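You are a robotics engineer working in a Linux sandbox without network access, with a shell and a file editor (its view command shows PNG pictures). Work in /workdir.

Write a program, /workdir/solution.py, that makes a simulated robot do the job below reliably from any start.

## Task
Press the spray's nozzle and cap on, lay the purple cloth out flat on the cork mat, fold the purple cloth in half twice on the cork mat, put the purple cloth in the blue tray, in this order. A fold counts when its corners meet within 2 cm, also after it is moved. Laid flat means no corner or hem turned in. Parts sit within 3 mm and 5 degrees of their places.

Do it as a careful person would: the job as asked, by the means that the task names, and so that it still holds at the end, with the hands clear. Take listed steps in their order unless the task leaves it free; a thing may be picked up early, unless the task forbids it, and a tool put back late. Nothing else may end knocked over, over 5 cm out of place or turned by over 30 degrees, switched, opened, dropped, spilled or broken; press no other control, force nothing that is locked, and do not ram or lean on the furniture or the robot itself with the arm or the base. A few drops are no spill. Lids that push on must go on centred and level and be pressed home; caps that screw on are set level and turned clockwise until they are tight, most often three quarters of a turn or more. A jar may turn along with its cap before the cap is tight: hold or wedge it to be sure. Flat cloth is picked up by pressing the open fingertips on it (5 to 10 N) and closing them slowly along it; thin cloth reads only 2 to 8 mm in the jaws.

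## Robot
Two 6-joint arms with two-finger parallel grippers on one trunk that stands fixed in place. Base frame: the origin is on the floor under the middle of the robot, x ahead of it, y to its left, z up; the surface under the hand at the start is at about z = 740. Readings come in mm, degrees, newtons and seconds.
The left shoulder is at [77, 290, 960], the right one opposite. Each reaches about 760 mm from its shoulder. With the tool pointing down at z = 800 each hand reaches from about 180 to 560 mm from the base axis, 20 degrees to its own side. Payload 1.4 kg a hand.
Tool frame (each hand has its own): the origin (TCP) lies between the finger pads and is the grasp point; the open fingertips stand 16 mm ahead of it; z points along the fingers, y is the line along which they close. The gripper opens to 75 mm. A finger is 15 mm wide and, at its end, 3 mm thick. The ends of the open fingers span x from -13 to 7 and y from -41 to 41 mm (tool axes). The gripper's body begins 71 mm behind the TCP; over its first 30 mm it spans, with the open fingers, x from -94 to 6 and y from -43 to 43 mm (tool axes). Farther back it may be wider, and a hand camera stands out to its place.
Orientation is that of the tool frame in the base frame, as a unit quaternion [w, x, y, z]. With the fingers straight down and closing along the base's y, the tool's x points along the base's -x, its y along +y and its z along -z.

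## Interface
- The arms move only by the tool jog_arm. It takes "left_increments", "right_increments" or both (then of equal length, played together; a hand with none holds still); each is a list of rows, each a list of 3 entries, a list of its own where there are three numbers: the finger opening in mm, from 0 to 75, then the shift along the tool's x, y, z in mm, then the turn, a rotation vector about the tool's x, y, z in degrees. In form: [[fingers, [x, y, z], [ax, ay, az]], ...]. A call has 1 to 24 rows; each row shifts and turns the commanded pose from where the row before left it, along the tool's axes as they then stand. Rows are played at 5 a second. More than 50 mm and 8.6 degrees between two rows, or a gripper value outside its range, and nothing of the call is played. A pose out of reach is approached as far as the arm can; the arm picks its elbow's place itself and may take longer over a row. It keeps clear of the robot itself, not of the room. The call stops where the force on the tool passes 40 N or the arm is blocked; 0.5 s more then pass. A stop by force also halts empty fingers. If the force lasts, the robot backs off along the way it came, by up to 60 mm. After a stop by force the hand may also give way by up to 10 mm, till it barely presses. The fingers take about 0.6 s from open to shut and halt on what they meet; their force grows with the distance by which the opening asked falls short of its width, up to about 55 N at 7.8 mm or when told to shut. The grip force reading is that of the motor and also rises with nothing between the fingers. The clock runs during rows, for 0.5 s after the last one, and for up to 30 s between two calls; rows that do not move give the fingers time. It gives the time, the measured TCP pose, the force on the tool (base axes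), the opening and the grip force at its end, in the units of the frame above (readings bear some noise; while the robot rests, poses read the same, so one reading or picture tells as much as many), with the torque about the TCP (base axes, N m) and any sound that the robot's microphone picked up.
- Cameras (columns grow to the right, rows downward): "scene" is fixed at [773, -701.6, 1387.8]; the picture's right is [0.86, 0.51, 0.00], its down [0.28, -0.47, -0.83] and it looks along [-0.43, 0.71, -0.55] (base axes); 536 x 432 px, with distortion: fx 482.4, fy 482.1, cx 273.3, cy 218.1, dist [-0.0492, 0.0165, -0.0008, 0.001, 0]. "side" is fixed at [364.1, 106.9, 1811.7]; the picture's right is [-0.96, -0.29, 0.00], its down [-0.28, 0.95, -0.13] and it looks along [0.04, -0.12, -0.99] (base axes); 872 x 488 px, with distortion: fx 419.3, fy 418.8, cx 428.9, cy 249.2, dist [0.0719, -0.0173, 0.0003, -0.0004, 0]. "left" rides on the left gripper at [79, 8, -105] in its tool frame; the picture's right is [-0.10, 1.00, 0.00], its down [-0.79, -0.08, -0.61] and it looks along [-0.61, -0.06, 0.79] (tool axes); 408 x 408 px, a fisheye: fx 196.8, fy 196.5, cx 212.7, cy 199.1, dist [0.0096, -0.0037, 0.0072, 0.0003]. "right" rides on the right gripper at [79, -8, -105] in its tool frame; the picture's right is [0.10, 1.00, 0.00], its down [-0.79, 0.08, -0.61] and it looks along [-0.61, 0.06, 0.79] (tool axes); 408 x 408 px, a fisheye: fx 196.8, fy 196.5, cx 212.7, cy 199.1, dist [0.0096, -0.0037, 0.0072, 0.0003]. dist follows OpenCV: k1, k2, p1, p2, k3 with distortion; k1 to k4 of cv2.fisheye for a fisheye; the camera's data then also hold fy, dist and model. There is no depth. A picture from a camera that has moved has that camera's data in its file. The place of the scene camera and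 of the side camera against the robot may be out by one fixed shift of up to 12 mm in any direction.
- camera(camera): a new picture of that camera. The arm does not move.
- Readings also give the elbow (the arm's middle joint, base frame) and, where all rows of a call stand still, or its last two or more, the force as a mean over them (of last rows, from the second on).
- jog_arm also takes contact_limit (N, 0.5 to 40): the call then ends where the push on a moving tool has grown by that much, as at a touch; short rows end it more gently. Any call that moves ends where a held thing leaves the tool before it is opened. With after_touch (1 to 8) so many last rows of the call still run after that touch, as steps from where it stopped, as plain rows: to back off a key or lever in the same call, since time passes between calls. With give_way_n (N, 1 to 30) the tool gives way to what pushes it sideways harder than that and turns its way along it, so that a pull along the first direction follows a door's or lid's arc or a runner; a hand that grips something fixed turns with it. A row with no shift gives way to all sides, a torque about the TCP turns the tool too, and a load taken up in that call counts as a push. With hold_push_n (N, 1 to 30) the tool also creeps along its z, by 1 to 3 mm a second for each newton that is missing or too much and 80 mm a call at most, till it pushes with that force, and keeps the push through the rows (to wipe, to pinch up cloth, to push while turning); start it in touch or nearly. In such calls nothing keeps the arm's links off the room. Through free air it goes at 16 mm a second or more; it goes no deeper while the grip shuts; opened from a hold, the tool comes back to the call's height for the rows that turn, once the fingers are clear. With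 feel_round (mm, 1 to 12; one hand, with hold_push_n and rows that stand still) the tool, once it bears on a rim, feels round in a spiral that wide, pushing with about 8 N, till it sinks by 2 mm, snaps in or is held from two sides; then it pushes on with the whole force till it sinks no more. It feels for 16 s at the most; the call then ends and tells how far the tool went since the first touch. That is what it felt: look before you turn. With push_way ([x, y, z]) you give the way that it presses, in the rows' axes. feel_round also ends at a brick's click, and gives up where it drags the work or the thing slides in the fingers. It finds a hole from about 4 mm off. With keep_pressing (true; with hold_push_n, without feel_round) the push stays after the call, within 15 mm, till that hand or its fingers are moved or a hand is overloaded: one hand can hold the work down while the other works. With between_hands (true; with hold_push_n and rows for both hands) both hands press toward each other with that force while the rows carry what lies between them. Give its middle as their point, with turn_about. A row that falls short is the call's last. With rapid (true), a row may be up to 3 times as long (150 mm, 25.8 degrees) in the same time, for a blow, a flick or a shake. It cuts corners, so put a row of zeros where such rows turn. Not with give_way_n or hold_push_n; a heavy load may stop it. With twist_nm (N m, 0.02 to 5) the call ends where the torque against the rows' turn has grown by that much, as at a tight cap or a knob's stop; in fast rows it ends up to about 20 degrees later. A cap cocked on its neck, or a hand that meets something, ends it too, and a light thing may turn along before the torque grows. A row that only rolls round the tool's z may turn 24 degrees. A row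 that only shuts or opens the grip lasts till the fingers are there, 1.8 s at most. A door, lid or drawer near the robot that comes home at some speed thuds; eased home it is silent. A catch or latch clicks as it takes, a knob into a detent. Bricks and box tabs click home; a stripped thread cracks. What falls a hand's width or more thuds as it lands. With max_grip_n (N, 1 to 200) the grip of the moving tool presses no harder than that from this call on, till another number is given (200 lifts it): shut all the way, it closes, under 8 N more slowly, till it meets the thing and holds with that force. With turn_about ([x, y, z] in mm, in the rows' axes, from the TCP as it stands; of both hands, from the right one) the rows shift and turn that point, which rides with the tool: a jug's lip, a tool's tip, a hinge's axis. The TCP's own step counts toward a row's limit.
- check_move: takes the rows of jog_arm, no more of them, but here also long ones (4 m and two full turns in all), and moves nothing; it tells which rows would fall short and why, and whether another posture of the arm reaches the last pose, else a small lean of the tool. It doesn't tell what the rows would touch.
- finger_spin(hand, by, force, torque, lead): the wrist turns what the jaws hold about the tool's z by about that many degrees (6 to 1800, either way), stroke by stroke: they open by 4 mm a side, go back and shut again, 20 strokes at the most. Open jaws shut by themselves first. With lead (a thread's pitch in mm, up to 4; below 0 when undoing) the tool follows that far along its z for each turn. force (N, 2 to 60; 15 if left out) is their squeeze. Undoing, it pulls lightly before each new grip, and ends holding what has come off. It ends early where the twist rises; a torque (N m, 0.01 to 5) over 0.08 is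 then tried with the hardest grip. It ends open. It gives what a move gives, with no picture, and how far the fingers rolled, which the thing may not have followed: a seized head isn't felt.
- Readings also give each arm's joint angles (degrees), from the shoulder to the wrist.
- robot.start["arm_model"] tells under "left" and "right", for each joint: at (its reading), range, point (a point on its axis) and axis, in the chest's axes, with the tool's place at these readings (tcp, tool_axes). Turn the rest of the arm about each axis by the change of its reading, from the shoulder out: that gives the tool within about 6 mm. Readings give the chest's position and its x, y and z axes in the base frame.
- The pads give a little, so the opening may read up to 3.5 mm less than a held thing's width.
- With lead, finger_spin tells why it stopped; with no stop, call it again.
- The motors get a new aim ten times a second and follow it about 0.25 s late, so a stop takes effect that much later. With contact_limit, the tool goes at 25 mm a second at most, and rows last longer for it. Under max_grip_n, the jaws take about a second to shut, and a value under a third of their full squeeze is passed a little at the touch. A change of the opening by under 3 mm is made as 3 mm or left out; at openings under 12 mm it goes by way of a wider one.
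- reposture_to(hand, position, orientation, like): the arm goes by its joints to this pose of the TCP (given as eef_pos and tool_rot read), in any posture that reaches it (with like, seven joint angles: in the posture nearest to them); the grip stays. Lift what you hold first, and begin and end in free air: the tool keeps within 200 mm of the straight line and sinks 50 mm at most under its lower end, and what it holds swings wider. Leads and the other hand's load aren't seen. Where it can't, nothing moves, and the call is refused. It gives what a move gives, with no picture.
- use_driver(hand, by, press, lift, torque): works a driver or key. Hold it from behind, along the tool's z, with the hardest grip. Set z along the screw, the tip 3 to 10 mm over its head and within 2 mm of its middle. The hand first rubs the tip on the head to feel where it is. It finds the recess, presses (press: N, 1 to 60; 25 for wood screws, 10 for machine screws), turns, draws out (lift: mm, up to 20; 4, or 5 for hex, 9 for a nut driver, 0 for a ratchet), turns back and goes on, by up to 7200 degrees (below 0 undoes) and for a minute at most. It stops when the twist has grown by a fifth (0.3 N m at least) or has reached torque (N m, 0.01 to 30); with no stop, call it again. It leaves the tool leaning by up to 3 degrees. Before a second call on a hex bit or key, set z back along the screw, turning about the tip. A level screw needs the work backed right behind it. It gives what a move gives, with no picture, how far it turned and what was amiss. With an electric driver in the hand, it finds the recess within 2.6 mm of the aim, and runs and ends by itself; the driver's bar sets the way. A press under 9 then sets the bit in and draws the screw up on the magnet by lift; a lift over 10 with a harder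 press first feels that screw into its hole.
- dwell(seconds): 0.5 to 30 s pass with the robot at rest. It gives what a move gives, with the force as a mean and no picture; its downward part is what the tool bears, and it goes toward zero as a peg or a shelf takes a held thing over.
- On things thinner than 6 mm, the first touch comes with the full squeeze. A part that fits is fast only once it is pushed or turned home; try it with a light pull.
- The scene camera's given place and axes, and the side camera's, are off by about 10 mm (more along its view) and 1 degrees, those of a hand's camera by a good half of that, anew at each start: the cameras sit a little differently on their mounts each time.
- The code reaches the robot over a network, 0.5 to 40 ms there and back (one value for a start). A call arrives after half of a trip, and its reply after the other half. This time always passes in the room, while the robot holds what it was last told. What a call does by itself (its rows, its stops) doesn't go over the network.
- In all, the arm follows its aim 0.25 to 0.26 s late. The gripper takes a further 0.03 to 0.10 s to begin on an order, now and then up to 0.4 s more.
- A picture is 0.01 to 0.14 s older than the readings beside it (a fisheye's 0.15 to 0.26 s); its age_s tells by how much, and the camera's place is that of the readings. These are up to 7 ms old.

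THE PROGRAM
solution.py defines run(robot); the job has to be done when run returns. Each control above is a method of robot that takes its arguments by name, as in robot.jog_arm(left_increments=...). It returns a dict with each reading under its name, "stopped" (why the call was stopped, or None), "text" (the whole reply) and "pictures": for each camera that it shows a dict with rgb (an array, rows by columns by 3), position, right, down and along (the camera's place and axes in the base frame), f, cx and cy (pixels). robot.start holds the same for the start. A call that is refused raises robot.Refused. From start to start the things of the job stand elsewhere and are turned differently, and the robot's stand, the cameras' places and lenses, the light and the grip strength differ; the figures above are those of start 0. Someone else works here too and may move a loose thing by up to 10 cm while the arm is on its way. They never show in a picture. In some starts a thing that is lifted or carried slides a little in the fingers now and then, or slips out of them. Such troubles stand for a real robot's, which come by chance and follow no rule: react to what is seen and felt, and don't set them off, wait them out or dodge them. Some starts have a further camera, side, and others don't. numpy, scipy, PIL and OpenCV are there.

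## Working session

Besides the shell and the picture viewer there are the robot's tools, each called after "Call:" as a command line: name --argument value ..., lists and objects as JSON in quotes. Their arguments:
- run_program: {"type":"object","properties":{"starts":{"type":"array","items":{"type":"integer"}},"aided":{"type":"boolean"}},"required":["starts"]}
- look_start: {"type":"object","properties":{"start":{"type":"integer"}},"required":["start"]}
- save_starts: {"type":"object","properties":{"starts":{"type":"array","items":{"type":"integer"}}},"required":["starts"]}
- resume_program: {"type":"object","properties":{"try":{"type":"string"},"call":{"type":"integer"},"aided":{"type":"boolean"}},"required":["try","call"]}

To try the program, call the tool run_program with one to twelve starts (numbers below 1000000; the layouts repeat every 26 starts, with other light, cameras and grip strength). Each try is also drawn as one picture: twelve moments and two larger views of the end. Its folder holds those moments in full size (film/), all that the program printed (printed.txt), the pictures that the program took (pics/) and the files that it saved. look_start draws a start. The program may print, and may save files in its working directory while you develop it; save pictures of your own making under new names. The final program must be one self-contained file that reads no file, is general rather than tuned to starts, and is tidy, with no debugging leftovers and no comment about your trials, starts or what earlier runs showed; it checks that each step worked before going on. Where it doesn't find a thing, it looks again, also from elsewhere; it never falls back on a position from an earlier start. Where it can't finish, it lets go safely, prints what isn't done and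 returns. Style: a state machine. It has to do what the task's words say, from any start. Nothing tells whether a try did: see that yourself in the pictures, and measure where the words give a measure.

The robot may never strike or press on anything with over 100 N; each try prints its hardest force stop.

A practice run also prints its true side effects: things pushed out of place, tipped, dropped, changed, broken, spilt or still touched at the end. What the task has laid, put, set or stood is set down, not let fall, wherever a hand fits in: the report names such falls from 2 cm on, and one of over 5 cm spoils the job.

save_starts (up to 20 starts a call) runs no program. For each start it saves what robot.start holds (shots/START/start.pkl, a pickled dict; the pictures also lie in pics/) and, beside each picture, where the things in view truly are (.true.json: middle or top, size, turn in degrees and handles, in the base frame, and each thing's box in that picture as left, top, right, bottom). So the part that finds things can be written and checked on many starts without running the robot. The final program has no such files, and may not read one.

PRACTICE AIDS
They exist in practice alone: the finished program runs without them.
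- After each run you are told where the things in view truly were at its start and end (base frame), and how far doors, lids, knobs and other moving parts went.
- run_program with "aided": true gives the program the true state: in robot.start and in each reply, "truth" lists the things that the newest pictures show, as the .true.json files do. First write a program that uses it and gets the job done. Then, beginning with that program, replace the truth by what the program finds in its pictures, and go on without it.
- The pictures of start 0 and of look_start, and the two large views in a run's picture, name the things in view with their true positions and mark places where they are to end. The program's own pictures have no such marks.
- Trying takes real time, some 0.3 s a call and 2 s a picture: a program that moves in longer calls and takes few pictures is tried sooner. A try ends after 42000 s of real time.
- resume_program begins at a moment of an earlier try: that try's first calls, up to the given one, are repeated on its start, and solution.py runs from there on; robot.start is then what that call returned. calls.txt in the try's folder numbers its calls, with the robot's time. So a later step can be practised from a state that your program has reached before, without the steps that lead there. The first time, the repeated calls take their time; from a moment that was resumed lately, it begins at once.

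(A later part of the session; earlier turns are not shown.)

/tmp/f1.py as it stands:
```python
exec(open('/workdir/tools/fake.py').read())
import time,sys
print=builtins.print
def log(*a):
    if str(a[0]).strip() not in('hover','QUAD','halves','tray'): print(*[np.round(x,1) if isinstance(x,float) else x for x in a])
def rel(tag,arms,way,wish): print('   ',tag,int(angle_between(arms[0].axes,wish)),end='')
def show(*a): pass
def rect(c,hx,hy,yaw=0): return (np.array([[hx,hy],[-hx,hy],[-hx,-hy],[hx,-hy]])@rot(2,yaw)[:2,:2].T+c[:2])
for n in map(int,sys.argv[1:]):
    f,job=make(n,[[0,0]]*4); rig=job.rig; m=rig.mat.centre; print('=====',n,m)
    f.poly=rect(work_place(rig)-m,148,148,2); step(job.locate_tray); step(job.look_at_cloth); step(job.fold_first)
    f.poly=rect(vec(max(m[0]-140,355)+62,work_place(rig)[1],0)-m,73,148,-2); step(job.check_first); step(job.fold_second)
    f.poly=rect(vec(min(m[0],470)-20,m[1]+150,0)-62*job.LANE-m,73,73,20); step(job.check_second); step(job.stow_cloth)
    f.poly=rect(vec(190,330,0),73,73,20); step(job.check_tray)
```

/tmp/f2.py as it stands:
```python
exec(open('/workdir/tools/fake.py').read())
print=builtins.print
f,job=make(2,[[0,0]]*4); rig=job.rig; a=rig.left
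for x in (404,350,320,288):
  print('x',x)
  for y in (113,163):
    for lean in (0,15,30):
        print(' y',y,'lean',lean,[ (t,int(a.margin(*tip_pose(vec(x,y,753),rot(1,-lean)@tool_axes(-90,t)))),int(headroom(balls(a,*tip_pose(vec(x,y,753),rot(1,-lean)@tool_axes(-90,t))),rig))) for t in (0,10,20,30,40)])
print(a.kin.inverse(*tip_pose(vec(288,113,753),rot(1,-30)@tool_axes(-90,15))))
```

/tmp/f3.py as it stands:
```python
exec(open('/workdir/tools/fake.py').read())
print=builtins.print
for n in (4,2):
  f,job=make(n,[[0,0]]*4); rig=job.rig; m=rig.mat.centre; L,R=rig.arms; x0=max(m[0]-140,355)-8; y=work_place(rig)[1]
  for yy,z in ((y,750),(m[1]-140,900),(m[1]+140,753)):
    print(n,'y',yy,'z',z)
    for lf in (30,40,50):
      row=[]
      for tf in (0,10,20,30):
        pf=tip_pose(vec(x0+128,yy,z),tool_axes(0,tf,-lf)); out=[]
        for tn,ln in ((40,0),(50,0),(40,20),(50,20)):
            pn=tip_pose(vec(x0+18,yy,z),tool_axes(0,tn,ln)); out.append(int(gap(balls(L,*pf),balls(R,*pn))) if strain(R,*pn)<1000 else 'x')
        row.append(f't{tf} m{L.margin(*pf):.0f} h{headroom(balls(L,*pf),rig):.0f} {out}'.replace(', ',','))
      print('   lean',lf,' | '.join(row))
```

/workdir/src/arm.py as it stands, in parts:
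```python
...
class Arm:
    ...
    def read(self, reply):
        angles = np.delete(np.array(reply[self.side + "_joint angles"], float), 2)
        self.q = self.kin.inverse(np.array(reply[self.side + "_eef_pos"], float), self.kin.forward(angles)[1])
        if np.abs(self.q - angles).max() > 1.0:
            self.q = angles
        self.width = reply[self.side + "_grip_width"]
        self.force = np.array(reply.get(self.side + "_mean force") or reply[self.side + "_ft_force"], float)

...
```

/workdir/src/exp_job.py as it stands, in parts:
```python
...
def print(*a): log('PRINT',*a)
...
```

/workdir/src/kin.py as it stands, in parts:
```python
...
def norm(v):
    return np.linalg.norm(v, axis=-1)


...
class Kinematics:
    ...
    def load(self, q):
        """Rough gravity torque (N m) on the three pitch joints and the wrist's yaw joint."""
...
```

```bash
cd /workdir; V=30 python3 tools/f1.py 119_ | cut -c1-220 | head -50; cat tools/f2.py | head -40
```

```text
119/11 0.97 r1:low  | w1.9 s[2,-1,1] g[1,-17,-1] dn[23,-3] ld[7,0,3] b[1,-2][2,-3] | w1.3 s[1,-2,2] g[2,-7,8] dn[14,3] ld[10,-6,3] b[1,2][1,2]
119/11 0.97 r1:low  | w1.8 s[1,-3,1] g[1,-6,20] dn[14,8] ld[5,-2,4] b[1,0][1,-2] | w1.9 s[1,-1,12] g[2,-13,12] dn[9,-6] ld[-7,-8,2] b[7,6][7,6]
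119/11 0.99 r1:high  | w2.1 s[-1,-1,6] g[1,-3,11] dn[14,12] ld[7,8,37] b[13,-1][13,-1] | w2.2 s[7,11,1] g[1,0,6] dn[29,14] ld[49,2,-1] b[0,0][0,-1]
119/12 0.97 r1:high  | w1.8 s[-1,-1,19] g[0,-8,-2] dn[25,6] ld[6,7,7] b[1,0][-1,-4] | w1.8 s[2,-1,1] g[0,-13,0] dn[22,3] ld[4,1,3] b[5,-2][5,-5]
119/12 0.99 r1:high  | w1.5 s[0,-1,8] g[1,-10,9] dn[16,5] ld[-6,3,9] b[7,-2][7,-3] | w2.2 s[5,0,11] g[1,-7,10] dn[28,3] ld[11,-6,5] b[1,4][0,4]
119/12 0.96 r1:low  | w2.0 s[8,0,11] g[3,-13,11] dn[21,3] ld[10,0,6] b[1,-2][0,-4] | w1.5 s[1,0,4] g[3,-8,11] dn[15,0] ld[12,-4,5] b[6,5][2,1]
119/14 0.98 r1:low  | w1.8 s[0,1,1] g[2,-13,10] dn[17,6] ld[-2,15,10] b[1,0][1,0] | w1.7 s[14,-2,1] g[-4,-23,-4] dn[20,1] ld[20,-2,3] b[7,2][4,-3]
119/14 0.99 r1:low  | w1.7 s[1,0,8] g[4,1,18] dn[17,14] ld[7,3,3] b[0,1][4,-2] | w1.6 s[-1,0,1] g[1,-13,-2] dn[6,6] ld[-8,6,-8] b[16,-5][14,-5]
119/14 0.95 r1:high  | w1.8 s[3,1,1] g[1,-3,3] dn[27,10] ld[14,7,9] b[1,-2][1,-4] | w1.7 s[1,-1,5] g[5,-11,12] dn[20,-2] ld[2,-3,8] b[4,2][3,2]
119/15 0.98 r1:low  | w1.8 s[0,3,4] g[1,-2,5] dn[13,10] ld[-3,0,5] b[4,0][9,-4] | w1.8 s[1,0,1] g[1,-5,-2] dn[20,7] ld[1,15,14] b[-1,0][-2,-1]
119/15 0.97 r1:high  | w1.8 s[1,5,15] g[1,4,13] dn[20,15] ld[-13,15,0] b[1,2][1,1] | w2.1 s[1,-3,9] g[2,-19,8] dn[18,-9] ld[-7,-6,10] b[6,2][6,2]
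119/15 0.93 r1:low  | w2.4 s[1,-3,4] g[1,-10,8] dn[16,4] ld[-22,15,14] b[1,0][3,-2] | w1.8 s[3,3,9] g[0,-2,20] dn[15,12] ld[-2,2,3] b[2,-1][9,-5]
119/16 0.98 r1:high  | w1.8 s[11,-3,1] g[0,-9,0] dn[28,6] ld[15,7,6] b[1,1][1,1] | w1.8 s[3,0,15] g[1,-18,-1] dn[29,0] ld[3,3,4] b[0,-2][-1,-2]
119/16 0.96 r1:high  | w1.8 s[-5,0,4] g[1,-15,12] dn[15,1] ld[-13,2,0] b[7,-2][0,-2] | w1.8 s[0,-1,8] g[0,-11,15] dn[21,0] ld[2,-4,2] b[2,0][2,0]
119/16 0.97 r1:low  | w1.6 s[0,-1,1] g[1,-10,4] dn[17,4] ld[16,-2,10] b[2,-1][3,-5] | w1.6 s[0,2,3] g[0,-6,12] dn[11,8] ld[4,2,-1] b[6,-3][5,-6]
119/19 0.98 r1:high  | w1.9 s[-1,-1,5] g[1,-14,13] dn[22,1] ld[-3,2,7] b[3,-1][3,-2] | w1.9 s[3,8,1] g[1,0,4] dn[31,11] ld[19,8,12] b[-2,2][-2,2]
119/19 0.98 r1:low  | w1.9 s[1,-2,5] g[1,-14,8] dn[14,4] ld[-1,2,6] b[7,-5][6,-5] | w2.1 s[3,-3,1] g[1,-9,-4] dn[17,3] ld[11,4,13] b[3,2][2,2]
119/19 0.98 r1:high  | w1.9 s[4,0,10] g[1,2,15] dn[19,17] ld[-17,7,0] b[2,-2][1,0] | w1.7 s[2,-3,8] g[1,-11,10] dn[14,4] ld[-37,7,-4] b[14,-2][12,-3]
119/20 0.98 r1:high  | w2.6 s[8,13,1] g[2,-9,1] dn[31,6] ld[9,7,10] b[6,-2][4,-2] | w1.7 s[0,2,6] g[1,-11,10] dn[21,2] ld[3,-2,2] b[3,-1][3,-2]
119/20 0.96 r1:low  | w1.4 s[1,-2,1] g[1,-14,-3] dn[15,1] ld[0,4,2] b[4,-4][7,-5] | w1.7 s[0,-2,4] g[1,-5,11] dn[16,8] ld[8,-5,1] b[1,-1][2,-3]
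119/20 0.97 r1:low  | w2.3 s[2,-2,1] g[0,-13,-3] dn[18,3] ld[-12,4,11] b[2,-3][5,-4] | w2.0 s[1,1,6] g[1,-5,10] dn[18,9] ld[6,3,2] b[2,-1][1,-1]
119/25 0.97 r1:high  | w1.4 s[1,-2,4] g[2,-7,10] dn[20,5] ld[-2,-7,-1] b[4,1][4,1] | w1.9 s[2,-3,6] g[2,-8,9] dn[18,9] ld[5,-2,2] b[4,-4][4,-3]
119/25 0.98 r1:low  | w1.8 s[3,-2,1] g[-6,-13,9] dn[18,4] ld[9,5,13] b[3,-2][4,-4] | w1.8 s[0,-1,2] g[1,-15,10] dn[19,2] ld[-18,11,12] b[0,-1][4,-3]
119/25 0.99 r1:low  | w1.6 s[2,1,6] g[1,-2,2] dn[12,9] ld[1,2,1] b[6,1][3,-4] | w1.9 s[1,-1,9] g[1,-6,19] dn[12,12] ld[3,3,2] b[2,-4][2,-5]
119/25 0.98 r1:low  | w1.8 s[2,-2,16] g[3,-22,9] dn[7,-8] ld[3,-3,5] b[4,1][4,-2] | w1.6 s[7,12,1] g[1,3,2] dn[18,16] ld[9,15,15] b[0,1][0,-1]
119/4 0.96 r1:high  | w1.9 s[1,-7,10] g[2,-16,12] dn[28,-2] ld[2,1,2] b[5,-1][5,-1] | w2.3 s[0,4,8] g[3,-2,11] dn[28,18] ld[7,1,1] b[2,1][2,1]
119/4 0.95 r1:low  | w1.6 s[1,-1,1] g[0,-1,-1] dn[25,11] ld[8,9,12] b[-2,3][-2,3] | w7.7 s[1,-1,2] g[2,-8,12] dn[26,7] ld[-1,8,13] b[1,1][2,-2]
119/4 0.98 r1:low  | w2.3 s[13,2,12] g[2,-4,3] dn[25,13] ld[19,12,-3] b[-2,-2][-2,-2] | w1.9 s[2,-1,7] g[3,-11,8] dn[21,3] ld[10,-4,5] b[5,-2][5,-1]
119/4 0.98 r1:low  | w2.4 s[0,-1,1] g[0,-2,1] dn[19,12] ld[-1,13,17] b[5,-2][4,-4] | w2.4 s[2,-1,1] g[0,-10,-2] dn[27,0] ld[15,-1,13] b[-2,1][-2,1]
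119/7 0.98 r1:high  | w1.8 s[0,-5,14] g[0,-17,11] dn[22,-6] ld[5,-5,3] b[1,3][0,2] | w1.8 s[0,-1,9] g[0,-9,18] dn[15,4] ld[-1,-1,2] b[3,-1][3,-1]
119/7 0.98 r1:high  | w1.8 s[2,-1,2] g[0,-8,0] dn[23,6] ld[6,-4,0] b[4,-1][2,-3] | w1.6 s[2,2,1] g[0,-5,11] dn[22,11] ld[2,4,11] b[1,-3][1,-3]
119/7 0.95 r1:low  | w1.6 s[-1,-1,8] g[0,-3,0] dn[19,16] ld[2,18,-1] b[3,-5][3,-7] | w2.3 s[5,-4,9] g[0,-6,15] dn[19,5] ld[10,-4,10] b[0,0][0,0]
119/8 0.93 r1:low  | w1.8 s[3,1,1] g[2,-10,2] dn[18,4] ld[24,10,23] b[-1,-2][-1,-4] | w2.5 s[15,1,1] g[1,-12,-6] dn[24,6] ld[-9,20,3] b[1,-2][1,-4]
119/8 0.96 r1:low  | w2.0 s[2,-1,6] g[1,-2,4] dn[15,10] ld[-2,0,3] b[2,2][2,-2] | w2.4 s[-4,11,11] g[1,-1,13] dn[3,14] ld[-21,12,2] b[13,0][15,-2]
119/9 0.96 r1:high  | w1.6 s[2,-1,1] g[1,-9,9] dn[30,6] ld[11,-1,2] b[-3,-1][-3,-1] | w1.6 s[0,1,1] g[0,-10,5] dn[22,1] ld[11,-3,11] b[4,1][3,1]
119/9 0.96 r1:high  | w1.6 s[1,-1,6] g[1,-14,0] dn[21,5] ld[-13,6,4] b[8,-3][8,-4] | w2.0 s[-1,6,12] g[4,0,14] dn[21,11] ld[1,1,1] b[3,1][3,1]
l 36 g [1,-9,6] [1,7,7] miss [2,4,5] [8,5,6] top [6,0,9] [7,6,6] bottom [3,-2,1] [3,3,0]
r 36 g [1,-8,10] [1,4,5] miss [4,1,3] [9,7,3] top [7,-2,10] [7,4,7] bottom [2,-1,1] [3,3,0]
# usage: f2.py RUNGLOB : fold 2: lower pair (B-C, goal frame: inward y, inward x) per stage; held pair; result
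import sys,glob,re,numpy as np
from f1 import cs,I,nums
rows=[]
for g in sys.argv[1:]:
  for d in sorted(glob.glob(f'/workdir/runs/{g}*')):
    on=False
    for l in open(d+'/dev.txt'):
        if 'MISS1' in l: D,A,C,B=map(int,nums(l.split('MISS1')[1])[:4])
        if 'STATE take_end' in l: on=True; s=[]; n=0; v=''; H=''; c0=None; pre=''
        if 'DRAW fold2' in l: v=re.sub(r"[' {}]|\.0",'',l.split('fold2')[1].strip())
        if not on: continue
        if ' rake ' in l: n+=1
        if ' corner [' in l and not pre:
            c=cs(l)
            if D in c and A in c: pre=f'D{I(c[D])}A{I(c[A])}'
        if ' lifted ' in l:
            c=cs(l); H=re.search(r'w\d+\.\d',l)[0]+f' D{I(c.get(D,0))}A{I(c.get(A,0))}'
        if re.search(' (far r|arc|laid r) ',l):
            c=cs(l.split('|')[-1])
            if B in c and C in c:
                if ' far ' in l: s=[]
                s.append(I((c[B]-c[C])[:2]))
                if ' laid ' in l: res='D'+I(c.get(D,0)-c[C])+'A'+I(c.get(A,0)-c[C])+'C'+I(c[C][:2]); rows.append(np.r_[c.get(D,0)-c[C],c.get(A,0)-c[C],c[B]-c[C]])
        if 'TRUE fold2' in l: top=nums(l.split('top')[1])[0]
        if 'MISS2 fold2' in l:
            on=False; print(d.split('/')[-1].replace('_start','/'),v[:int(__import__('os').environ.get('V',40))],f'n{n}',pre,H,''.join(s),res,'top',int(top-743),'M',l.split('max')[1].split()[0])
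R=np.array(rows); m=np.median(R,0); print(len(R),'DAB',I(m.reshape(3,3)),I(1.48*np.median(abs(R-m),0).reshape(3,3)))
```

```bash
cd /workdir; tools/py tools/f2.py 119_ | cut -c1-230; tools/py tools/f3.py 119_ | cut -c1-230; head -3 tools/f3.py tools/f4.py
```

```text
119/11 r2:low,out2:8,depth2:20 n1 D[-1,-1,3]A[0,6,6] w2.4 D[-3,-12,11]A[-2,-6,19] [-7,3][-8,2][-9,1] D[16,-10,5]A[4,-6,4]C[5,-2] top 42 M 26
119/11 r2:high,out2:8,depth2:20 n1 D[2,4,7]A[0,9,11] w2.4 D[-4,-14,-2]A[-2,0,23] [-6,-11][-8,-11][-8,-11] D[5,-36,1]A[-21,-22,-7]C[20,9] top 21 M 36
119/12 r2:high,out2:8,depth2:20 n2 D[1,0,1]A[0,9,5] w2.6 D[-21,-19,-8]A[-3,-6,17] [7,-4][8,-4][10,-4] D[19,-22,27]A[-8,-8,16]C[5,4] top 33 M 39
119/14 r2:low,out2:8,depth2:20 n1 D[3,1,7]A[8,16,16] w2.6 D[-12,-13,2]A[-2,9,11] [18,-31][20,-32][22,-31] D[13,-12,7]A[-12,7,-3]C[9,6] top 43 M 51
119/15 r2:high,out2:8,depth2:24 n1 D[2,6,1]A[2,4,5] w2.8 D[-10,-9,-4]A[0,-9,14] [16,2][16,2][16,2] D[23,-6,19]A[2,3,9]C[3,2] top 35 M 30
119/16 r2:high,out2:8,depth2:20 n3 D[3,2,5]A[9,15,11] w2.1 D[-8,-16,12]A[-7,-20,18] [3,1][3,1][3,2] D[16,-21,15]A[4,-16,17]C[7,-1] top 44 M 30
119/16 r2:high,out2:1,depth2:20 n1 D[0,16,12]A[1,3,12] w2.1 D[-3,8,8]A[-2,-14,14] [-3,2][-1,2][-1,1] D[14,24,24]A[0,0,8]C[6,0] top 31 M 36
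119/19 r2:low,out2:1,depth2:20 n1 D[0,5,1]A[2,3,7] w2.3 D[-2,-15,12]A[-1,-21,17] [9,15][10,12][-1,7] D[10,3,19]A[-2,2,12]C[8,-1] top 24 M 21
119/20 r2:high,out2:8,depth2:20 n2 D[0,5,9]A[8,15,17] w2.9 D[-2,-4,10]A[-4,-19,10] [16,-20][16,-20][16,-20] D[12,-27,12]A[-7,-22,15]C[10,0] top 40 M 31
119/20 r2:high,out2:1,depth2:20 n2 D[0,3,5]A[4,3,7] w2.0 D[-4,-18,10]A[-2,-21,13] [2,2][2,3][1,1] D[18,-7,19]A[13,-8,17]C[8,-3] top 34 M 27
119/20 r2:low,out2:8,depth2:24 n2 D[-2,18,1]A[1,6,12] w2.3 D[-2,0,-1]A[-13,-11,9] [3,1][2,-7][0,-6] D[-3,8,16]A[-19,7,10]C[7,-1] top 34 M 23
119/25 r2:low,out2:1,depth2:20 n1 D[0,1,6]A[4,11,20] w2.4 D[-2,-14,12]A[-2,-12,12] [5,-14][6,-15][2,-12] D[20,-20,9]A[14,-18,0]C[0,16] top 21 M 29
119/25 r2:low,out2:8,depth2:20 n3 D[3,1,5]A[5,2,6] w2.7 D[-2,-9,16]A[-2,-11,7] [19,-11][20,-13][22,-16] D[-5,-8,0]A[-14,2,3]C[2,2] top 42 M 40
119/4 r2:high,out2:8,depth2:20 n2 D[1,7,12]A[2,9,14] w2.6 D[-3,-15,13]A[-2,-11,15] [1,7][1,7][1,6] D[9,-5,12]A[-3,1,11]C[6,-3] top 31 M 18
119/4 r2:low,out2:1,depth2:24 n1 D[3,0,1]A[10,7,14] w2.4 D[-2,-7,15]A[-1,-1,25] [15,-11][16,-12][15,-13] D[0,2,11]A[-22,12,0]C[8,-2] top 34 M 44
119/4 r2:high,out2:8,depth2:20 n1 D[-5,9,1]A[6,8,19] w2.6 D[-3,2,-1]A[-2,-12,15] [3,10][2,9][2,8] D[20,0,16]A[-2,-10,14]C[8,0] top 22 M 25
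119/7 r2:low,out2:8,depth2:24 n1 D[4,-1,1]A[0,4,4] w3.0 D[-2,-9,6]A[-2,-6,12] [20,-10][19,-12][21,-13] D[4,-6,10]A[-1,-11,8]C[7,4] top 37 M 25
119/7 r2:low,out2:8,depth2:24 n2 D[5,-1,5]A[1,4,5] w2.8 D[-2,-9,15]A[-3,2,27] [18,-6][19,-6][19,-7] D[16,-16,3]A[-17,-3,20]C[-1,4] top 31 M 39
119/7 r2:low,out2:1,depth2:24 n1 D[2,7,5]A[12,-1,6] w2.5 D[-2,0,-2]A[-1,-18,2] [-2,9][-2,7][-4,6] D[-6,22,21]A[-13,13,16]C[13,-5] top 30 M 31
119/9 r2:high,out2:8,depth2:20 n1 D[1,0,2]A[1,11,4] w2.3 D[-8,-11,0]A[-2,-5,18] [0,9][-1,8][0,8] D[14,-25,0]A[-9,-7,1]C[5,1] top 32 M 35
119/9 r2:low,out2:8,depth2:20 n1 D[-3,18,1]A[3,4,5] w2.3 D[-3,2,0]A[-2,-7,20] [1,1][2,2][-1,2] D[9,6,21]A[-3,-8,11]C[9,-2] top 22 M 23
21 DAB [[13,-7,12],[-3,-6,10],[2,1,2]] [[7,15,10],[10,12,9],[9,10,3]]
119/11 Tl(in,x,z)[1,-7,3] Tr[-7,-3,0] | D[-1,-1,3]A[0,6,6] tip[-2,1,-1] Tr[-7,-3]C[5,1] w2.4 D[-3,-12,11]A[-2,-6,19] M 26
119/11 Tl(in,x,z)[-2,-5,4] Tr[-8,7,2] | D[2,4,7]A[0,9,11] tip[-6,0,0] Tr[-6,11]C[22,8] w2.4 D[-4,-14,-2]A[-2,0,23] M 36
119/12 Tl(in,x,z)[0,-9,4] Tr[-4,-10,6] | D[1,0,1]A[0,9,5] tip[-4,4,1] Tr[9,3]C[8,3] w2.0 D[-36,-18,-38]A[-3,1,0] | D[3,-7,1]A[2,10,6] tip[-1,4,0] Tr[7,4]C[9,4] w2.6 D[-21,-19,-8]A[-3,-6,17] M 39
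119/14 Tl(in,x,z)[4,-15,9] Tr[-3,-2,9] | D[3,1,7]A[8,16,16] tip[-3,2,-1] Tr[18,31]C[16,3] w2.6 D[-12,-13,2]A[-2,9,11] M 51
119/15 Tl(in,x,z)[0,2,4] Tr[13,-4,14] | D[2,6,1]A[2,4,5] tip[0,0,1] Tr[16,-2]C[3,7] w2.8 D[-10,-9,-4]A[0,-9,14] M 30
119/16 Tl(in,x,z)[7,-13,6] Tr[3,-3,4] | D[3,2,5]A[9,15,11] tip[-6,1,1] Tr[4,-2]C[4,0] w2.5 D[-38,-25,-31]A[-3,0,12] | D[0,-6,6]A[7,2,14] tip[-4,4,0] Tr[4,-1]C[7,1] w1.8 D[-35,-24,-34]A[-2,-7,15] | D[3,-11,5]A[9,-2,18] tip[-2,2,0] 
119/16 Tl(in,x,z)[2,13,0] Tr[-4,-2,2] | D[0,16,12]A[1,3,12] tip[-4,2,0] Tr[-3,-2]C[7,-1] w2.1 D[-3,8,8]A[-2,-14,14] M 36
119/19 Tl(in,x,z)[2,2,6] Tr[8,-16,11] | D[0,5,1]A[2,3,7] tip[-4,-5,-2] Tr[9,-15]C[9,-1] w2.3 D[-2,-15,12]A[-1,-21,17] M 21
119/20 Tl(in,x,z)[7,-11,8] Tr[-3,-3,2] | D[0,5,9]A[8,15,17] tip[-5,2,0] Tr[17,19]C[11,-1] w2.0 D[-45,-13,-28]A[-3,-7,21] | D[-5,-2,7]A[-7,-1,16] tip[-3,3,0] Tr[16,20]C[11,0] w2.9 D[-2,-4,10]A[-4,-19,10] M 31
119/20 Tl(in,x,z)[4,0,2] Tr[-5,-8,1] | D[0,3,5]A[4,3,7] tip[-6,4,0] Tr[-3,-6]C[5,-2] w1.7 D[-40,-15,-32]A[-2,-16,14] | D[-1,-4,4]A[2,-4,14] tip[-8,6,1] Tr[2,-2]C[8,-2] w2.0 D[-4,-18,10]A[-2,-21,13] M 27
119/20 Tl(in,x,z)[3,12,11] Tr[2,-7,2] | D[-2,18,1]A[1,6,12] tip[-4,5,0] Tr[4,-1]C[5,-4] w2.0 D[-47,1,-37]A[-13,-4,2] | D[-5,15,1]A[3,-3,13] tip[-5,4,0] Tr[3,-1]C[6,-4] w2.3 D[-2,0,-1]A[-13,-11,9] M 23
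119/25 Tl(in,x,z)[4,-10,14] Tr[7,16,8] | D[0,1,6]A[4,11,20] tip[-3,1,1] Tr[5,14]C[7,9] w2.4 D[-2,-14,12]A[-2,-12,12] M 29
119/25 Tl(in,x,z)[2,-1,1] Tr[3,-3,2] | D[3,1,5]A[5,2,6] tip[-5,6,1] Tr[14,5]C[2,0] w1.9 D[-34,-11,-29]A[-13,-11,-6] | D[1,-1,7]A[2,2,8] tip[-5,6,1] Tr[19,10]C[2,0] w1.9 D[-33,-13,-31]A[-1,-15,7] | D[3,-2,7]A[1,9,4] tip[-8,4,1] Tr[
119/4 Tl(in,x,z)[1,-2,2] Tr[1,-7,1] | D[1,7,12]A[2,9,14] tip[-3,3,1] Tr[2,-7]C[7,-4] w1.9 D[-2,-2,2]A[-2,-3,7] | D[3,6,15]A[4,13,15] tip[-7,2,1] Tr[1,-7]C[10,-4] w2.6 D[-3,-15,13]A[-2,-11,15] M 18
119/4 Tl(in,x,z)[8,-6,13] Tr[7,0,12] | D[3,0,1]A[10,7,14] tip[-6,3,1] Tr[15,11]C[8,-1] w2.4 D[-2,-7,15]A[-1,-1,25] M 44
119/4 Tl(in,x,z)[11,1,18] Tr[1,-8,13] | D[-5,9,1]A[6,8,19] tip[-4,1,0] Tr[3,-10]C[9,1] w2.6 D[-3,2,-1]A[-2,-12,15] M 25
119/7 Tl(in,x,z)[-4,-5,3] Tr[-1,1,2] | D[4,-1,1]A[0,4,4] tip[-7,1,0] Tr[20,10]C[8,2] w3.0 D[-2,-9,6]A[-2,-6,12] M 25
119/7 Tl(in,x,z)[-4,-6,0] Tr[4,-2,11] | D[5,-1,5]A[1,4,5] tip[-3,5,0] Tr[18,6]C[1,2] w2.8 D[-40,-15,-29]A[-2,2,10] | D[5,-4,5]A[-1,24,14] tip[-5,4,1] Tr[18,6]C[1,2] w2.8 D[-2,-9,15]A[-3,2,27] M 39
119/7 Tl(in,x,z)[11,7,1] Tr[-1,-9,9] | D[2,7,5]A[12,-1,6] tip[-6,3,0] Tr[-2,-9]C[15,-4] w2.5 D[-2,0,-2]A[-1,-18,2] M 31
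119/9 Tl(in,x,z)[1,-11,2] Tr[-6,-13,3] | D[1,0,2]A[1,11,4] tip[-2,2,0] Tr[0,-9]C[10,-3] w2.3 D[-8,-11,0]A[-2,-5,18] M 35
119/9 Tl(in,x,z)[6,13,4] Tr[1,-1,1] | D[-3,18,1]A[3,4,5] tip[-2,1,0] Tr[1,-1]C[11,-2] w2.3 D[-3,2,0]A[-2,-7,20] M 23
==> tools/f3.py <==
# usage: f3.py RUNGLOB : what the two-layer rake does to the far pair
import sys,glob,re,numpy as np
from f1 import cs,I,nums

==> tools/f4.py <==
# usage: f4.py RUNGLOB : fold 2: grip state, then down / laid relative to C (inward y, inward x, z), and C relative to the goal
import sys,glob,re,os,numpy as np
from f1 import cs,I,nums
```

```bash
cd /workdir; cat src/exp_base.py; cat src/exp_fold3.py | cut -c1-260
```

```text
import random
def tc(): return np.array([world(c) for c in T('cloth')['own_corners']])
def yt(A): return int(heading(-A[:,0])),int(round(np.degrees(np.arcsin(-A[2,0]))))
def spy(tag):
    if MATTRUE[0] is None or not globals().get('SPY'): return
    W[0].rig.look('scene').tag=tag; log('   spy',tag,[(int(norm(tc()-tip_of(a.pose)).argmin()),ints(min(tc()-tip_of(a.pose),key=norm)),a.width) for a in W[0].rig.arms],ints(tc()))
LAST={}
import random
def LEAN():
    LAST['lean']=random.choice(globals().get('LEANS',[0.,25.])); return LAST['lean']
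def before():
    if MATTRUE[0] is not None: LAST['before']=tc()
def px(plan,p): return tuple(np.int32(np.array(plan.xy.shape[:2])-1-(np.asarray(p)[:2]-plan.low))[::-1].tolist())
def save_top():
    im=LAST['im']; plan=LAST['plan']; c=LAST['c']
    u,v=px(plan,c); u=int(np.clip(u,240,im.shape[1]-240)); v=int(np.clip(v,220,im.shape[0]-220))
    out=im[v-220:v+220,u-240:u+240].copy()
    cv2.putText(out,LAST['text'],(5,432),0,.7,(0,255,255),2); cv2.imwrite(LAST['file'],out)
def mark(tips,unlike,holds=None):
    for p in tips.values(): cv2.circle(LAST['im'],px(LAST['plan'],p),9,(0,255,0),2)
    LAST['text']+=f' u{unlike:.0f}'+' R'*bool(holds); save_top()
    if MATTRUE[0] is not None: log('   choose'+'R'*bool(holds),round(unlike),[(int(norm(tc()-p).argmin()),int(norm(tc()-p).min())) for p in tips.values()])
def show(o,q,tag):
    plan=o.plan; view=o.views[0]
    im=np.clip(plan.of(view,view.image,745)[::-1,::-1,::-1]*190,0,255).astype(np.uint8).copy()
    for p in o.points[::4]: cv2.circle(im,px(plan,p),0,(0,255,255),-1)
    for k in o.corners: cv2.putText(im,str(int(k.angle)),px(plan,k.point-k.inward*16),0,.55,(255,255,255),1)
    text=f'{tag} a{o.area:.2f}'
    log('   QUAD',tag,'area',round(o.area,3),'sides',q.sides,'gaps',q.gaps,'wob',round(q.wobble,1))
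    if MATTRUE[0] is not None:
        C=tc(); t=T('cloth'); text+=f" o{t['lies_open']}"
        for i,p in enumerate(C):
            cv2.circle(im,px(plan,p),4,(0,0,255),-1);cv2.putText(im,f'{i}:{int(p[2]-743)}',px(plan,p+[-16,0,0]),0,.55,(0,0,255),1)
        log('   TRUE',tag,t['lies_open'],'top',t['top_z'],'sides',norm(C-np.roll(C,-1,0)).round(),'z',(C[:,2]-743).round())
        if tag=='fold1' and 'before' in LAST:
            B=LAST['before']; far=np.argsort(-B[:,0]); prs=[(i,min(far[2:],key=lambda j:abs(B[j,1]-B[i,1]))) for i in sorted(far[:2],key=lambda i:-B[i,1])]
            LAST['m1']=max(norm(C[i]-C[j]) for i,j in prs); LAST['prs']=prs; log('   MISS1',ints(prs),[ints(C[i]-C[j]) for i,j in prs])
            text+=' m'+str([int(norm(C[i]-C[j])) for i,j in prs])
        if tag in('fold2','tray') and 'prs' in LAST:
            (a,b),(c,d)=LAST['prs']; m=int(norm(C[:,None]-C).max())
            log('   MISS2',tag,'max',m,'first',[ints(C[i]-C[j]) for i,j in LAST['prs']],'second',[ints(C[i]-C[j]) for i,j in ((c,a),(d,b))])
            text+=f' m{m}'; LAST['m2']=m
    LAST.update(im=im,plan=plan,text=text,c=o.centre,file=f'top_{NCALL[0]:04d}.png'); save_top()
    for v in o.views: v.tag='survey_'+tag
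    closeups(q,tag)
PAR=dict(want1=0.,want2=0.,g3=0.,short=170.,long=30.,quarter=180.,skew=0.,taut=0,ease=-3.)
PROFS=dict(old=[(35.,30.),(0.,14.)],high=[(24.,75.),(7.,32.),(0.,12.)])
BASE=dict(jaws='t',jw=.3,depth=26.,open=44.,prof=PROFS['high'],ease=-3.)
PAR.update(BASE)
def draw(what,good=True):
    c=random.choice; v={}
    if not globals().get('DRAW'): return
    if what=='spread':
        PAR.update(BASE)
        if good:
            v=dict(c([dict(jaws='t',depth=26.,open=44.),dict(jaws='t',depth=20.,open=36.),dict(jaws='y',depth=24.,open=38.,jw=1.),dict(jaws='r',depth=26.,open=40.,jw=1.)]),p=c(['old','high','high']),ease=c([-8.,-3.]))
            PAR['prof']=PROFS[v['p']]
    if what=='fold1': v=dict(taut=c([0,-3.]),ease=-3.,want1=c([0.,4.]))
    if what=='fold2': v=dict(skew=c([0.,8.,16.]),want2=4.)
    PAR.update(v); log('DRAW',what,v)
def ints(a): return str(np.round(a).astype(int).tolist()).replace(' ','')
def truehalves(arm,way):
    if MATTRUE[0] is None: return ''
    d=tc()-tip_of(arm.pose); return ints(d@way)+ints(d@np.cross(way,UP))
def rel(tag,arms,way,wish):
    if MATTRUE[0] is None or not globals().get('SPY'): return
    v=W[0].rig.look('scene'); v.tag=tag; d=tc()-at_height(np.mean([tip_of(a.pose) for a in arms],0),743)
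    log('   ',tag,int(angle_between(arms[0].axes,wish)),'along',ints(d@way),'out',ints(d@np.cross(way,UP)),'z',ints(d[:,2]),'w',[a.width for a in arms])
def closeup(arm,point,yaw,tag):
    pts=at_height(point,787.)+45*np.stack([np.cos(np.radians(YAWS)),np.sin(np.radians(YAWS)),0*YAWS],-1)
    cost=np.abs(wrap(YAWS-yaw))+2*np.abs(TILTS-20)+strain(arm,pts,POSTURES,(0.,60.)); k=cost.argmin()
    if cost[k]>1000: return log('   no closeup')
    other=[a for a in arm.rig.arms if a is not arm][0]
    glide(arm.rig,{arm:(pts[k]+UP*70,POSTURES[k]),other:home(other)}); arm.move(pts[k],POSTURES[k]); v=arm.look(); v.tag='close_'+tag; arm.shift(UP*70)
def closeups(q,tag):
    rig=W[0].rig
    if not globals().get('CLOSE'): return
    if tag=='fold1' and q.sides.min()<175:
        closeup(rig.left,q.corners[(q.corners@vec(1,1,0)).argmax()],-120,tag); closeup(rig.right,q.corners[(q.corners@vec(1,-1,0)).argmax()],120,tag)
    if tag=='fold2' and q.sides.max()<190:
        closeup(rig.right,q.corners[(q.corners@vec(1,-1,0)).argmax()],120,tag)
def next_variant():
    for i,v in enumerate(globals().get('VARIANTS',[])):
        try: os.mkdir(f'/tmp/var_{TAG}_{i}')
        except FileExistsError: continue
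        PAR.update(v); log('VARIANT',v); return
def tag(v,t): v.tag=t

def at_corner(hold, e=None):
    if MATTRUE[0] is None: return ''
    C = tc(); e = hold.corner if e is None else e
    d = np.column_stack([(C - e) @ hold.way, (C - e) @ hold.side, C[:, 2] - e[2]]); return ' '.join(f'{i}:{ints(d[i])}' for i in range(4) if norm(d[i]) < 80)
def ytl(A):
    L=np.degrees(np.arcsin(A[2,1])); return yt(A)+(int(round(L)),)
def lying(tag, holds, pic=True):
    if MATTRUE[0] is None: return log('   ',tag,*[ytl(a.axes) for a in holds])
    W[0].rig.look('scene').tag = tag
    for a in holds:
        if pic and globals().get('HANDS'): a.glimpse().tag = tag
    log('   ', tag, *[f'{a.side[0]} w{a.width} {ytl(a.axes)} ' + at_corner(h) for a, h in holds.items()])
def held(tag, holds):
    if MATTRUE[0] is None: return log('   ',tag,*[ytl(a.axes) for a in holds],round(gap(*[balls(a,*a.pose) for a in W[0].rig.arms])) if W[0] else '')
    W[0].rig.look('scene').tag = tag
    log('   ', tag, *[f'{a.side[0]} w{a.width} {ytl(a.axes)} ' + at_corner(h, tip_of(a.pose)) for a, h in holds.items()])
def both(tag, arm, hold, goal, wish):
    miss=int(angle_between(arm.axes,wish))
    if MATTRUE[0] is None: return log('   ',tag,ytl(arm.axes),miss)
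    W[0].rig.look('scene').tag = tag
    log('   ', tag, f'w{arm.width}', miss, at_corner(hold, tip_of(arm.pose)), '|', at_corner(goal))

def draw(what,*a):
    if not globals().get('DRAW'): return
    v={k:random.choice(o) for k,o in DRAW.get(what,{}).items()}
    if v: PAR.update(v); log('DRAW',what,v)
PAR.update(dips=(1.3,2.4),pushes=(7.,10.),far=430.,overs=(6.,-4.),in3=26.,g3=40.,lean3=0.,fall3=(20.,0.),h3=[22,26,32,42,52,58,58,58],prof3=((110.,58.),(58.,50.),(22.,30.),(0.,14.)),hx=11.,lean1=15.,pre=20.,depth1=21.,depth2=20.,fall2=(20.,30.),
  arc2=[[(20,65,.98,-5,5,-5),(45,90,.98,-20,10,-10)],[(70,75,.98,-35,15,-15),(90,58,.98,-45,20,-15)],[(110,50,.98,-45,25,-15)],[(130,46,.98,-35,30,-15)],[(150,42,.98,-22,35,-15)],[(168,32,.99,-8,40,-15),(180,14,1.,0,40,-15)]])
def stack(tag,arm):
    if MATTRUE[0] is None: return log('   ',tag,ytl(arm.axes))
    W[0].rig.look('scene').tag=tag; C=tc(); (a,b),(c,d)=LAST['prs']; C=C[[a,b,d,c]]
    log('   ',tag,f'w{arm.width}',ytl(arm.axes),'grip',ints(C[3]-tip_of(arm.pose)),'DAB-C',*[ints(p-C[3]) for p in C[:3]],'max',int(norm(C[:,None]-C).max()))

PAR.update(how3='stroke',more2=2.,fine=(20.,36.),overs=(6.,2.))
def closeups(q,tag):
    rig=W[0].rig
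    if not globals().get('CLOSE') or tag=='look': return
    todo=[]
    if tag=='fold1' and q.sides.min()<175: todo=[(vec(1,1,0),45.,55.),(vec(1,-1,0),-45.,55.)]
    if tag in('fold2','tray') and q.sides.max()<200: todo=[(vec(1,-1,0),b,e) for b,e in ((-45.,45.),(-100.,45.),(-70.,75.))]
    for d,b,e in todo:
        p=q.corners[(q.corners@d).argmax()]
        try: v=eye_on(rig,p-10*d,b,e)
        except Failed as x: v=None
        if v is None: log('   no closeup',b,e); continue
        v.tag='close_'+tag; v.mount=(q.corners,p); w=v.origin-p; log('   closeup',tag,int(heading(w)),int(np.degrees(np.arcsin(unit(w)[2]))),int(norm(w)))
    if todo:
        glide(rig,{a:home(a) for a in rig.arms}); v=rig.look('scene'); v.tag='far_'+tag; v.mount=(q.corners,p)
PAR.update(lean2=40.,sink1=6.)
def arcs(a,b,c): return [[(20,65,a,-5,5,-5),(45,90,a,-20,10,-10)],[(70,75,b,-35,15,-15),(90,58,b,-45,20,-15)],[(110,50,c,-45,25,-15)],[(130,46,c,-35,30,-15)],[(150,42,.98,-22,35,-15)],[(168,32,.99,-8,40,-15),(180,14,1.,0,40,-15)]]
PAR.update(dips=(1.3,1.6),pushes=(7.,20.),leads=(2.,3.),slack=(0.,8.,16.),arc2=arcs(.9,.92,.95))
PAR.update(fall1=(22.,(9.,5.),24.),fall2=(18.,(11.,8.),28.),fall3=(20.,(0.,5.)))
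PAR.update(rakefrom=0.,depth0=21.,again=60.,fall0=(22.,(9.,5.),20.),out2=5.,overs=(6.,4.))
def eye_on(rig, point, bearing, elevation, distance=170.0):
    """A view of a point from as near as a hand's camera gets to a bearing and an elevation, or None."""
    options = []
    for arm in rig.arms:
        mount = arm.model.camera_mount()[0]
        for turn, more, farther in ((0, 0, 0), (-15, 0, 0), (15, 0, 0), (0, 15, 0), (0, 0, 60), (-30, 0, 40), (30, 0, 40), (0, 15, 90)):
            way = along(bearing + turn) * np.cos(np.radians(elevation + more)) + UP * np.sin(np.radians(elevation + more))
            points, sight = point + way * (distance + farther) - POSTURES @ mount, -way @ POSTURES
            cost = strain(arm, points, POSTURES, (0.0, -30.0)) + abs(turn) + more + 0.3 * farther + 0.1 * np.abs(TILTS - 20.0)
            cost += 40.0 * np.abs(sight[:, 1]) + 1000.0 * ((sight[:, 0] < -0.45) | (sight[:, 0] > 0.2) | (sight[:, 2] < 0.7))
            options.append((cost.min(), arm, points[cost.argmin()], POSTURES[cost.argmin()]))
    cost, arm, *pose = min(options, key=lambda option: option[0])
    if cost > 1000.0:
        return None
    glide(rig, {each: pose if each is arm else home(each) for each in rig.arms}, {arm: [OPEN]})
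    return arm.look()

def stack(tag,arm,wish=None):
    miss='' if wish is None else int(angle_between(arm.axes,wish))
    if MATTRUE[0] is None: return log('   ',tag,ytl(arm.axes),miss)
    W[0].rig.look('scene').tag=tag; C=tc(); (a,b),(c,d)=LAST['prs']; C=C[[a,b,d,c]]
    R=rot(2,-45.-heading(C.mean(0)-tw('cloth')))
    log('   ',tag,f'w{arm.width}',ytl(arm.axes),miss,'turn',int(heading(C.mean(0)-tw('cloth'))+45),'DAB-C',*[ints(R@(p-C[3])) for p in C[:3]],'max',int(norm(C[:,None]-C).max()))
PAR.update(lead3=3.,fall3=(16.,(0.,5.)))

LYAW,LTILT=(g.ravel() for g in np.meshgrid(np.arange(-30.,31.,10.),np.arange(50.,76.,5.)))
def low_plan(rig, point, bearings, height=27.):
    options=[]
    for arm in rig.arms:
        if arm in holding(rig): continue
        mount=arm.model.camera_mount()[0]
        for bearing in bearings:
            for turn in (0,-12,12,-24,24):
                for distance,more in ((95.,0.),(130.,0.),(170.,8.),(210.,20.)):
                    axes=tool_axes(bearing+turn+LYAW,LTILT)
                    points=at_height(point,MAT_Z+height+more)-along(bearing+turn)*distance-axes@mount
                    cost=strain(arm,points,axes,(0.,60.,120.))+2*abs(turn)+0.3*distance+0.3*np.abs(LYAW)+1000.*(points[:,2]-lowest_tip(axes)<MAT_Z+32.)
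                    options.append((cost.min(),arm,points[cost.argmin()],axes[cost.argmin()],bearing+turn,distance))
    return min(options,key=lambda o:o[0])
def low_view(rig, point, bearings):
    cost,arm,p,A,b,d=low_plan(rig,point,bearings)
    log('   low',ints(bearings),round(cost),arm.side,yt(A),b,d)
    if cost>1000: return None
    glide(rig,{each:(p+UP*120.,A) if each is arm else home(each) for each in rig.arms if each not in holding(rig)},{arm:[OPEN]})
    arm.move(p+UP*12.,A,20.); settle(rig,{arm:(p,A)})
    v=arm.glimpse(); arm.move(p+UP*120.,A)
    return v
PAR.update(out1=8.,dip2=1.6,inset2=20.,overs=(2.5,8.),out2=1.)
def closeups(q,tag):
    if not globals().get('CLOSE') or tag!='fold2' or q.sides.max()>200: return
    p=q.corners[(q.corners@vec(1,-1,0)).argmax()]
    try: v=low_view(W[0].rig,p,(45.,))
    except Failed as x: v=None
    if v is not None: v.tag='low'; v.mount=(q.corners,p)
CORNER=[(-230,-215,24),(-150,-146,52),(-70,-70,52),(22,22,40),(12,80,30)]
ASIDE=[(-190,-260,24),(-60,-190,44),(0,-110,54),(12,-20,48),(10,80,30)]
PAR.update(track=CORNER,yaws=((-150.,20.,70.),(-60.,-20.,0.)),parts=(-130.,-10.),depth4=24.,less=(-8.,4.,16.,28.))
def nip(tag,arm,way):
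    if MATTRUE[0] is None: return log('   ',tag,arm.width)
    W[0].rig.look('scene').tag=tag; C=tc(); (a,b),(c,d)=LAST['prs']; C=C[[a,b,d,c]]
    if globals().get('HANDS'): arm.glimpse().tag=tag
    log('   ',tag,f'w{arm.width}',round(arm.force[2]),'DABC',*[ints(rot(2,-heading(way))@(p-at_height(tip_of(arm.pose),743))) for p in C],'max',int(norm(C[:,None]-C).max()),int(norm((C[:,None]-C)[...,:2]).max()))
PAR.update(out1=(3.,7.),overs=(14.,16.),tilt5=10.,past=6.,push5=3.,yaws=((-200.,-20.,70.),(-60.,-22.,0.)),track=[(-230,-215,24),(-150,-146,52),(-70,-70,52),(24,22,40),(22,78,30)])
ARC=dict(slow=arcs(.9,.92,.95),fast=[sum(arcs(.9,.92,.95)[:5],[]),arcs(.9,.92,.95)[5]])
def draw(what,*a):
    if not globals().get('DRAW'): return
    v={k:random.choice(o) for k,o in DRAW.get(what,{}).items()}
    if v: PAR.update(v); log('DRAW',what,v)
    if 'arc' in v: PAR['arc2']=ARC[v['arc']]
TRACK=dict(kink=[(-230,-215,24),(-150,-146,52),(-70,-70,52),(24,22,40),(22,78,30)],line=[(-185,-228,26),(-128,-140,52),(-60,-38,52),(-10,35,42),(22,78,30)])
PAR.update(out1=(-4.,14.),overs=(7.,4.),depth2=22.,inset2=18.,arc2=ARC['fast'],track=TRACK['line'])
_draw=draw
def draw(what,*a):
    _draw(what)
    if what=='stow' and 'tr' in PAR: PAR['track']=TRACK[PAR['tr']]
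    if 'sw1' in PAR: PAR['fall1']=(22.,(9.,5.),PAR['sw1'])
    if 'sw2' in PAR: PAR['fall2']=(18.,(11.,8.),PAR['sw2'])

ARC1=dict(high=([(.04,35.),(.22,70.),(.46,112.),(.66,92.)],[(.8,60.),(.92,28.)]),low=([(.04,35.),(.2,64.),(.38,78.),(.54,64.)],[(.7,30.),(.8,14.)]))
PAR.update(arc1=ARC1['low'],hx=12.,h2=15.,half=(146.,146.),early2=0.,fall0=(22.,(9.,5.),(20.,20.)),fall1=(22.,(9.,5.),8.),fall2=(18.,(12.,8.),-2.),
  arc2=[(20,65,.9,-5,5,-5),(45,90,.9,-20,10,-10),(70,75,.92,-35,15,-15),(90,58,.92,-45,20,-15),(110,50,.95,-45,25,-15),(130,46,.95,-35,30,-15),(150,42,.98,-22,35,-15),(168,32,.99,-8,40,-15),(180,17,1.,0,40,-15)])
def draw(what,*a):
    _draw(what)
    if 'a1' in PAR: PAR['arc1']=ARC1[PAR['a1']]
```

```bash
cd /workdir; cat > tools/m2.py <<'E'
# usage: m2.py RUN.. : second-fold misses by several measures (3-D all pairs / 3-D neighbours / 2-D all / 2-D neighbours)
import sys,glob,re,numpy as np
def corners(l):
    v=np.array([list(map(float,x.split(','))) for x in re.findall(r"\[(-?\d+,-?\d+,-?\d+)\]",l)])
    D=np.zeros(3); A=-v[0]; C=v[2]; B=C-v[1]
    return np.array([D,A,B,C])-C
def measures(P):
    d=np.linalg.norm(P[:,None]-P,axis=-1); e=np.linalg.norm((P[:,None]-P)[...,:2],axis=-1); nb=([0,1,2,3],[1,2,3,0])
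    return d.max(),d[nb].max(),e.max(),e[nb].max()
if __name__=='__main__':
  for g in sys.argv[1:]:
    R=[]
    for d in sorted(glob.glob(f'/workdir/runs/{g}_*')):
        try: L=open(d+'/dev.txt').read().split('\n')
        except: continue
        new=False
        for l in L:
            if 'STATE fold_second' in l: new=True
            if 'MISS2 fold2' in l and new: R.append(measures(corners(l))); new=False
    if R:
        R=np.array(R); print(g,len(R),'ok',(R<=20.4).sum(0),'med',np.median(R,0).round(),sorted(R[:,0].round().astype(int).tolist()))
E
python3 tools/m2.py 090 091 092 093 094 100 113 114 115 116 117 118 119; python3 - <<'E'
import pickle,json,glob
f=sorted(glob.glob('/workdir/shots/*/*.true.json')+glob.glob('/workdir/shots/*/pics/*.true.json'))[0]
for t in json.load(open(f)) if isinstance(json.load(open(f)),list) else json.load(open(f)).items():
    if 'cloth' in str(t): print(str(t)[:900])
E
```

```text
090 1 ok [0 0 0 0] med [22. 22. 21. 21.] [22]
091 1 ok [1 1 1 1] med [17. 17. 12. 12.] [17]
093 4 ok [1 1 1 1] med [31. 30. 27. 25.] [19, 27, 36, 237]
094 5 ok [0 0 0 0] med [45. 32. 43. 32.] [27, 32, 45, 48, 67]
100 7 ok [3 3 3 3] med [23. 23. 22. 22.] [14, 17, 19, 23, 38, 43, 73]
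114 8 ok [0 1 1 2] med [28. 28. 28. 27.] [21, 23, 26, 27, 29, 37, 38, 58]
116 6 ok [1 1 2 2] med [31. 28. 29. 28.] [18, 21, 30, 31, 34, 43]
117 10 ok [2 3 4 4] med [29. 27. 27. 25.] [19, 20, 23, 23, 28, 30, 41, 49, 61, 233]
118 16 ok [3 3 5 5] med [33. 33. 29. 29.] [10, 18, 20, 22, 26, 26, 29, 33, 33, 37, 40, 47, 67, 134, 138, 152]
119 21 ok [1 2 4 5] med [30. 30. 27. 26.] [18, 22, 23, 24, 25, 26, 27, 27, 29, 30, 30, 31, 32, 36, 37, 37, 40, 40, 40, 45, 51]
('things', [{'name': 'screen spray bottle', 'centre': [486.0, -245.0, 797.0], 'size': [42.0, 42.0, 113.0], 'yaw': -74.0, 'tilt': 0, 'foot_top_z': [740.0, 853.0], 'box': [59, 189, 88, 225]}, {'name': 'black spray nozzle', 'centre': [389.0, -268.0, 748.0], 'size': [14.0, 14.0, 16.0], 'yaw': 77.0, 'tilt': 0, 'foot_top_z': [740.0, 756.0], 'box': [57, 163, 65, 171]}, {'name': 'teal spray cap', 'centre': [341.0, -250.0, 753.0], 'size': [26.0, 26.0, 36.0], 'yaw': 71.0, 'tilt': 90, 'foot_top_z': [740.0, 766.0], 'box': [48, 141, 67, 159]}, {'name': 'purple cloth', 'centre': [371.0, 322.0, 759.0], 'corners': [[265.0, 312.0, 750.0], [336.0, 253.0, 767.0], [451.0, 321.0, 743.0], [381.0, 419.0, 741.0]], 'top_z': 801.0, 'own_corners': [[451.0, 321.0, 743.0], [423.0, 248.0, 741.0], [302.0, 335.0, 741.0], [381.0, 419.0, 741.0]], 'lies_open': 0.24, 'box': [263, 88, 345, 177]}, {'name': 'cork mat', 'top':
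```

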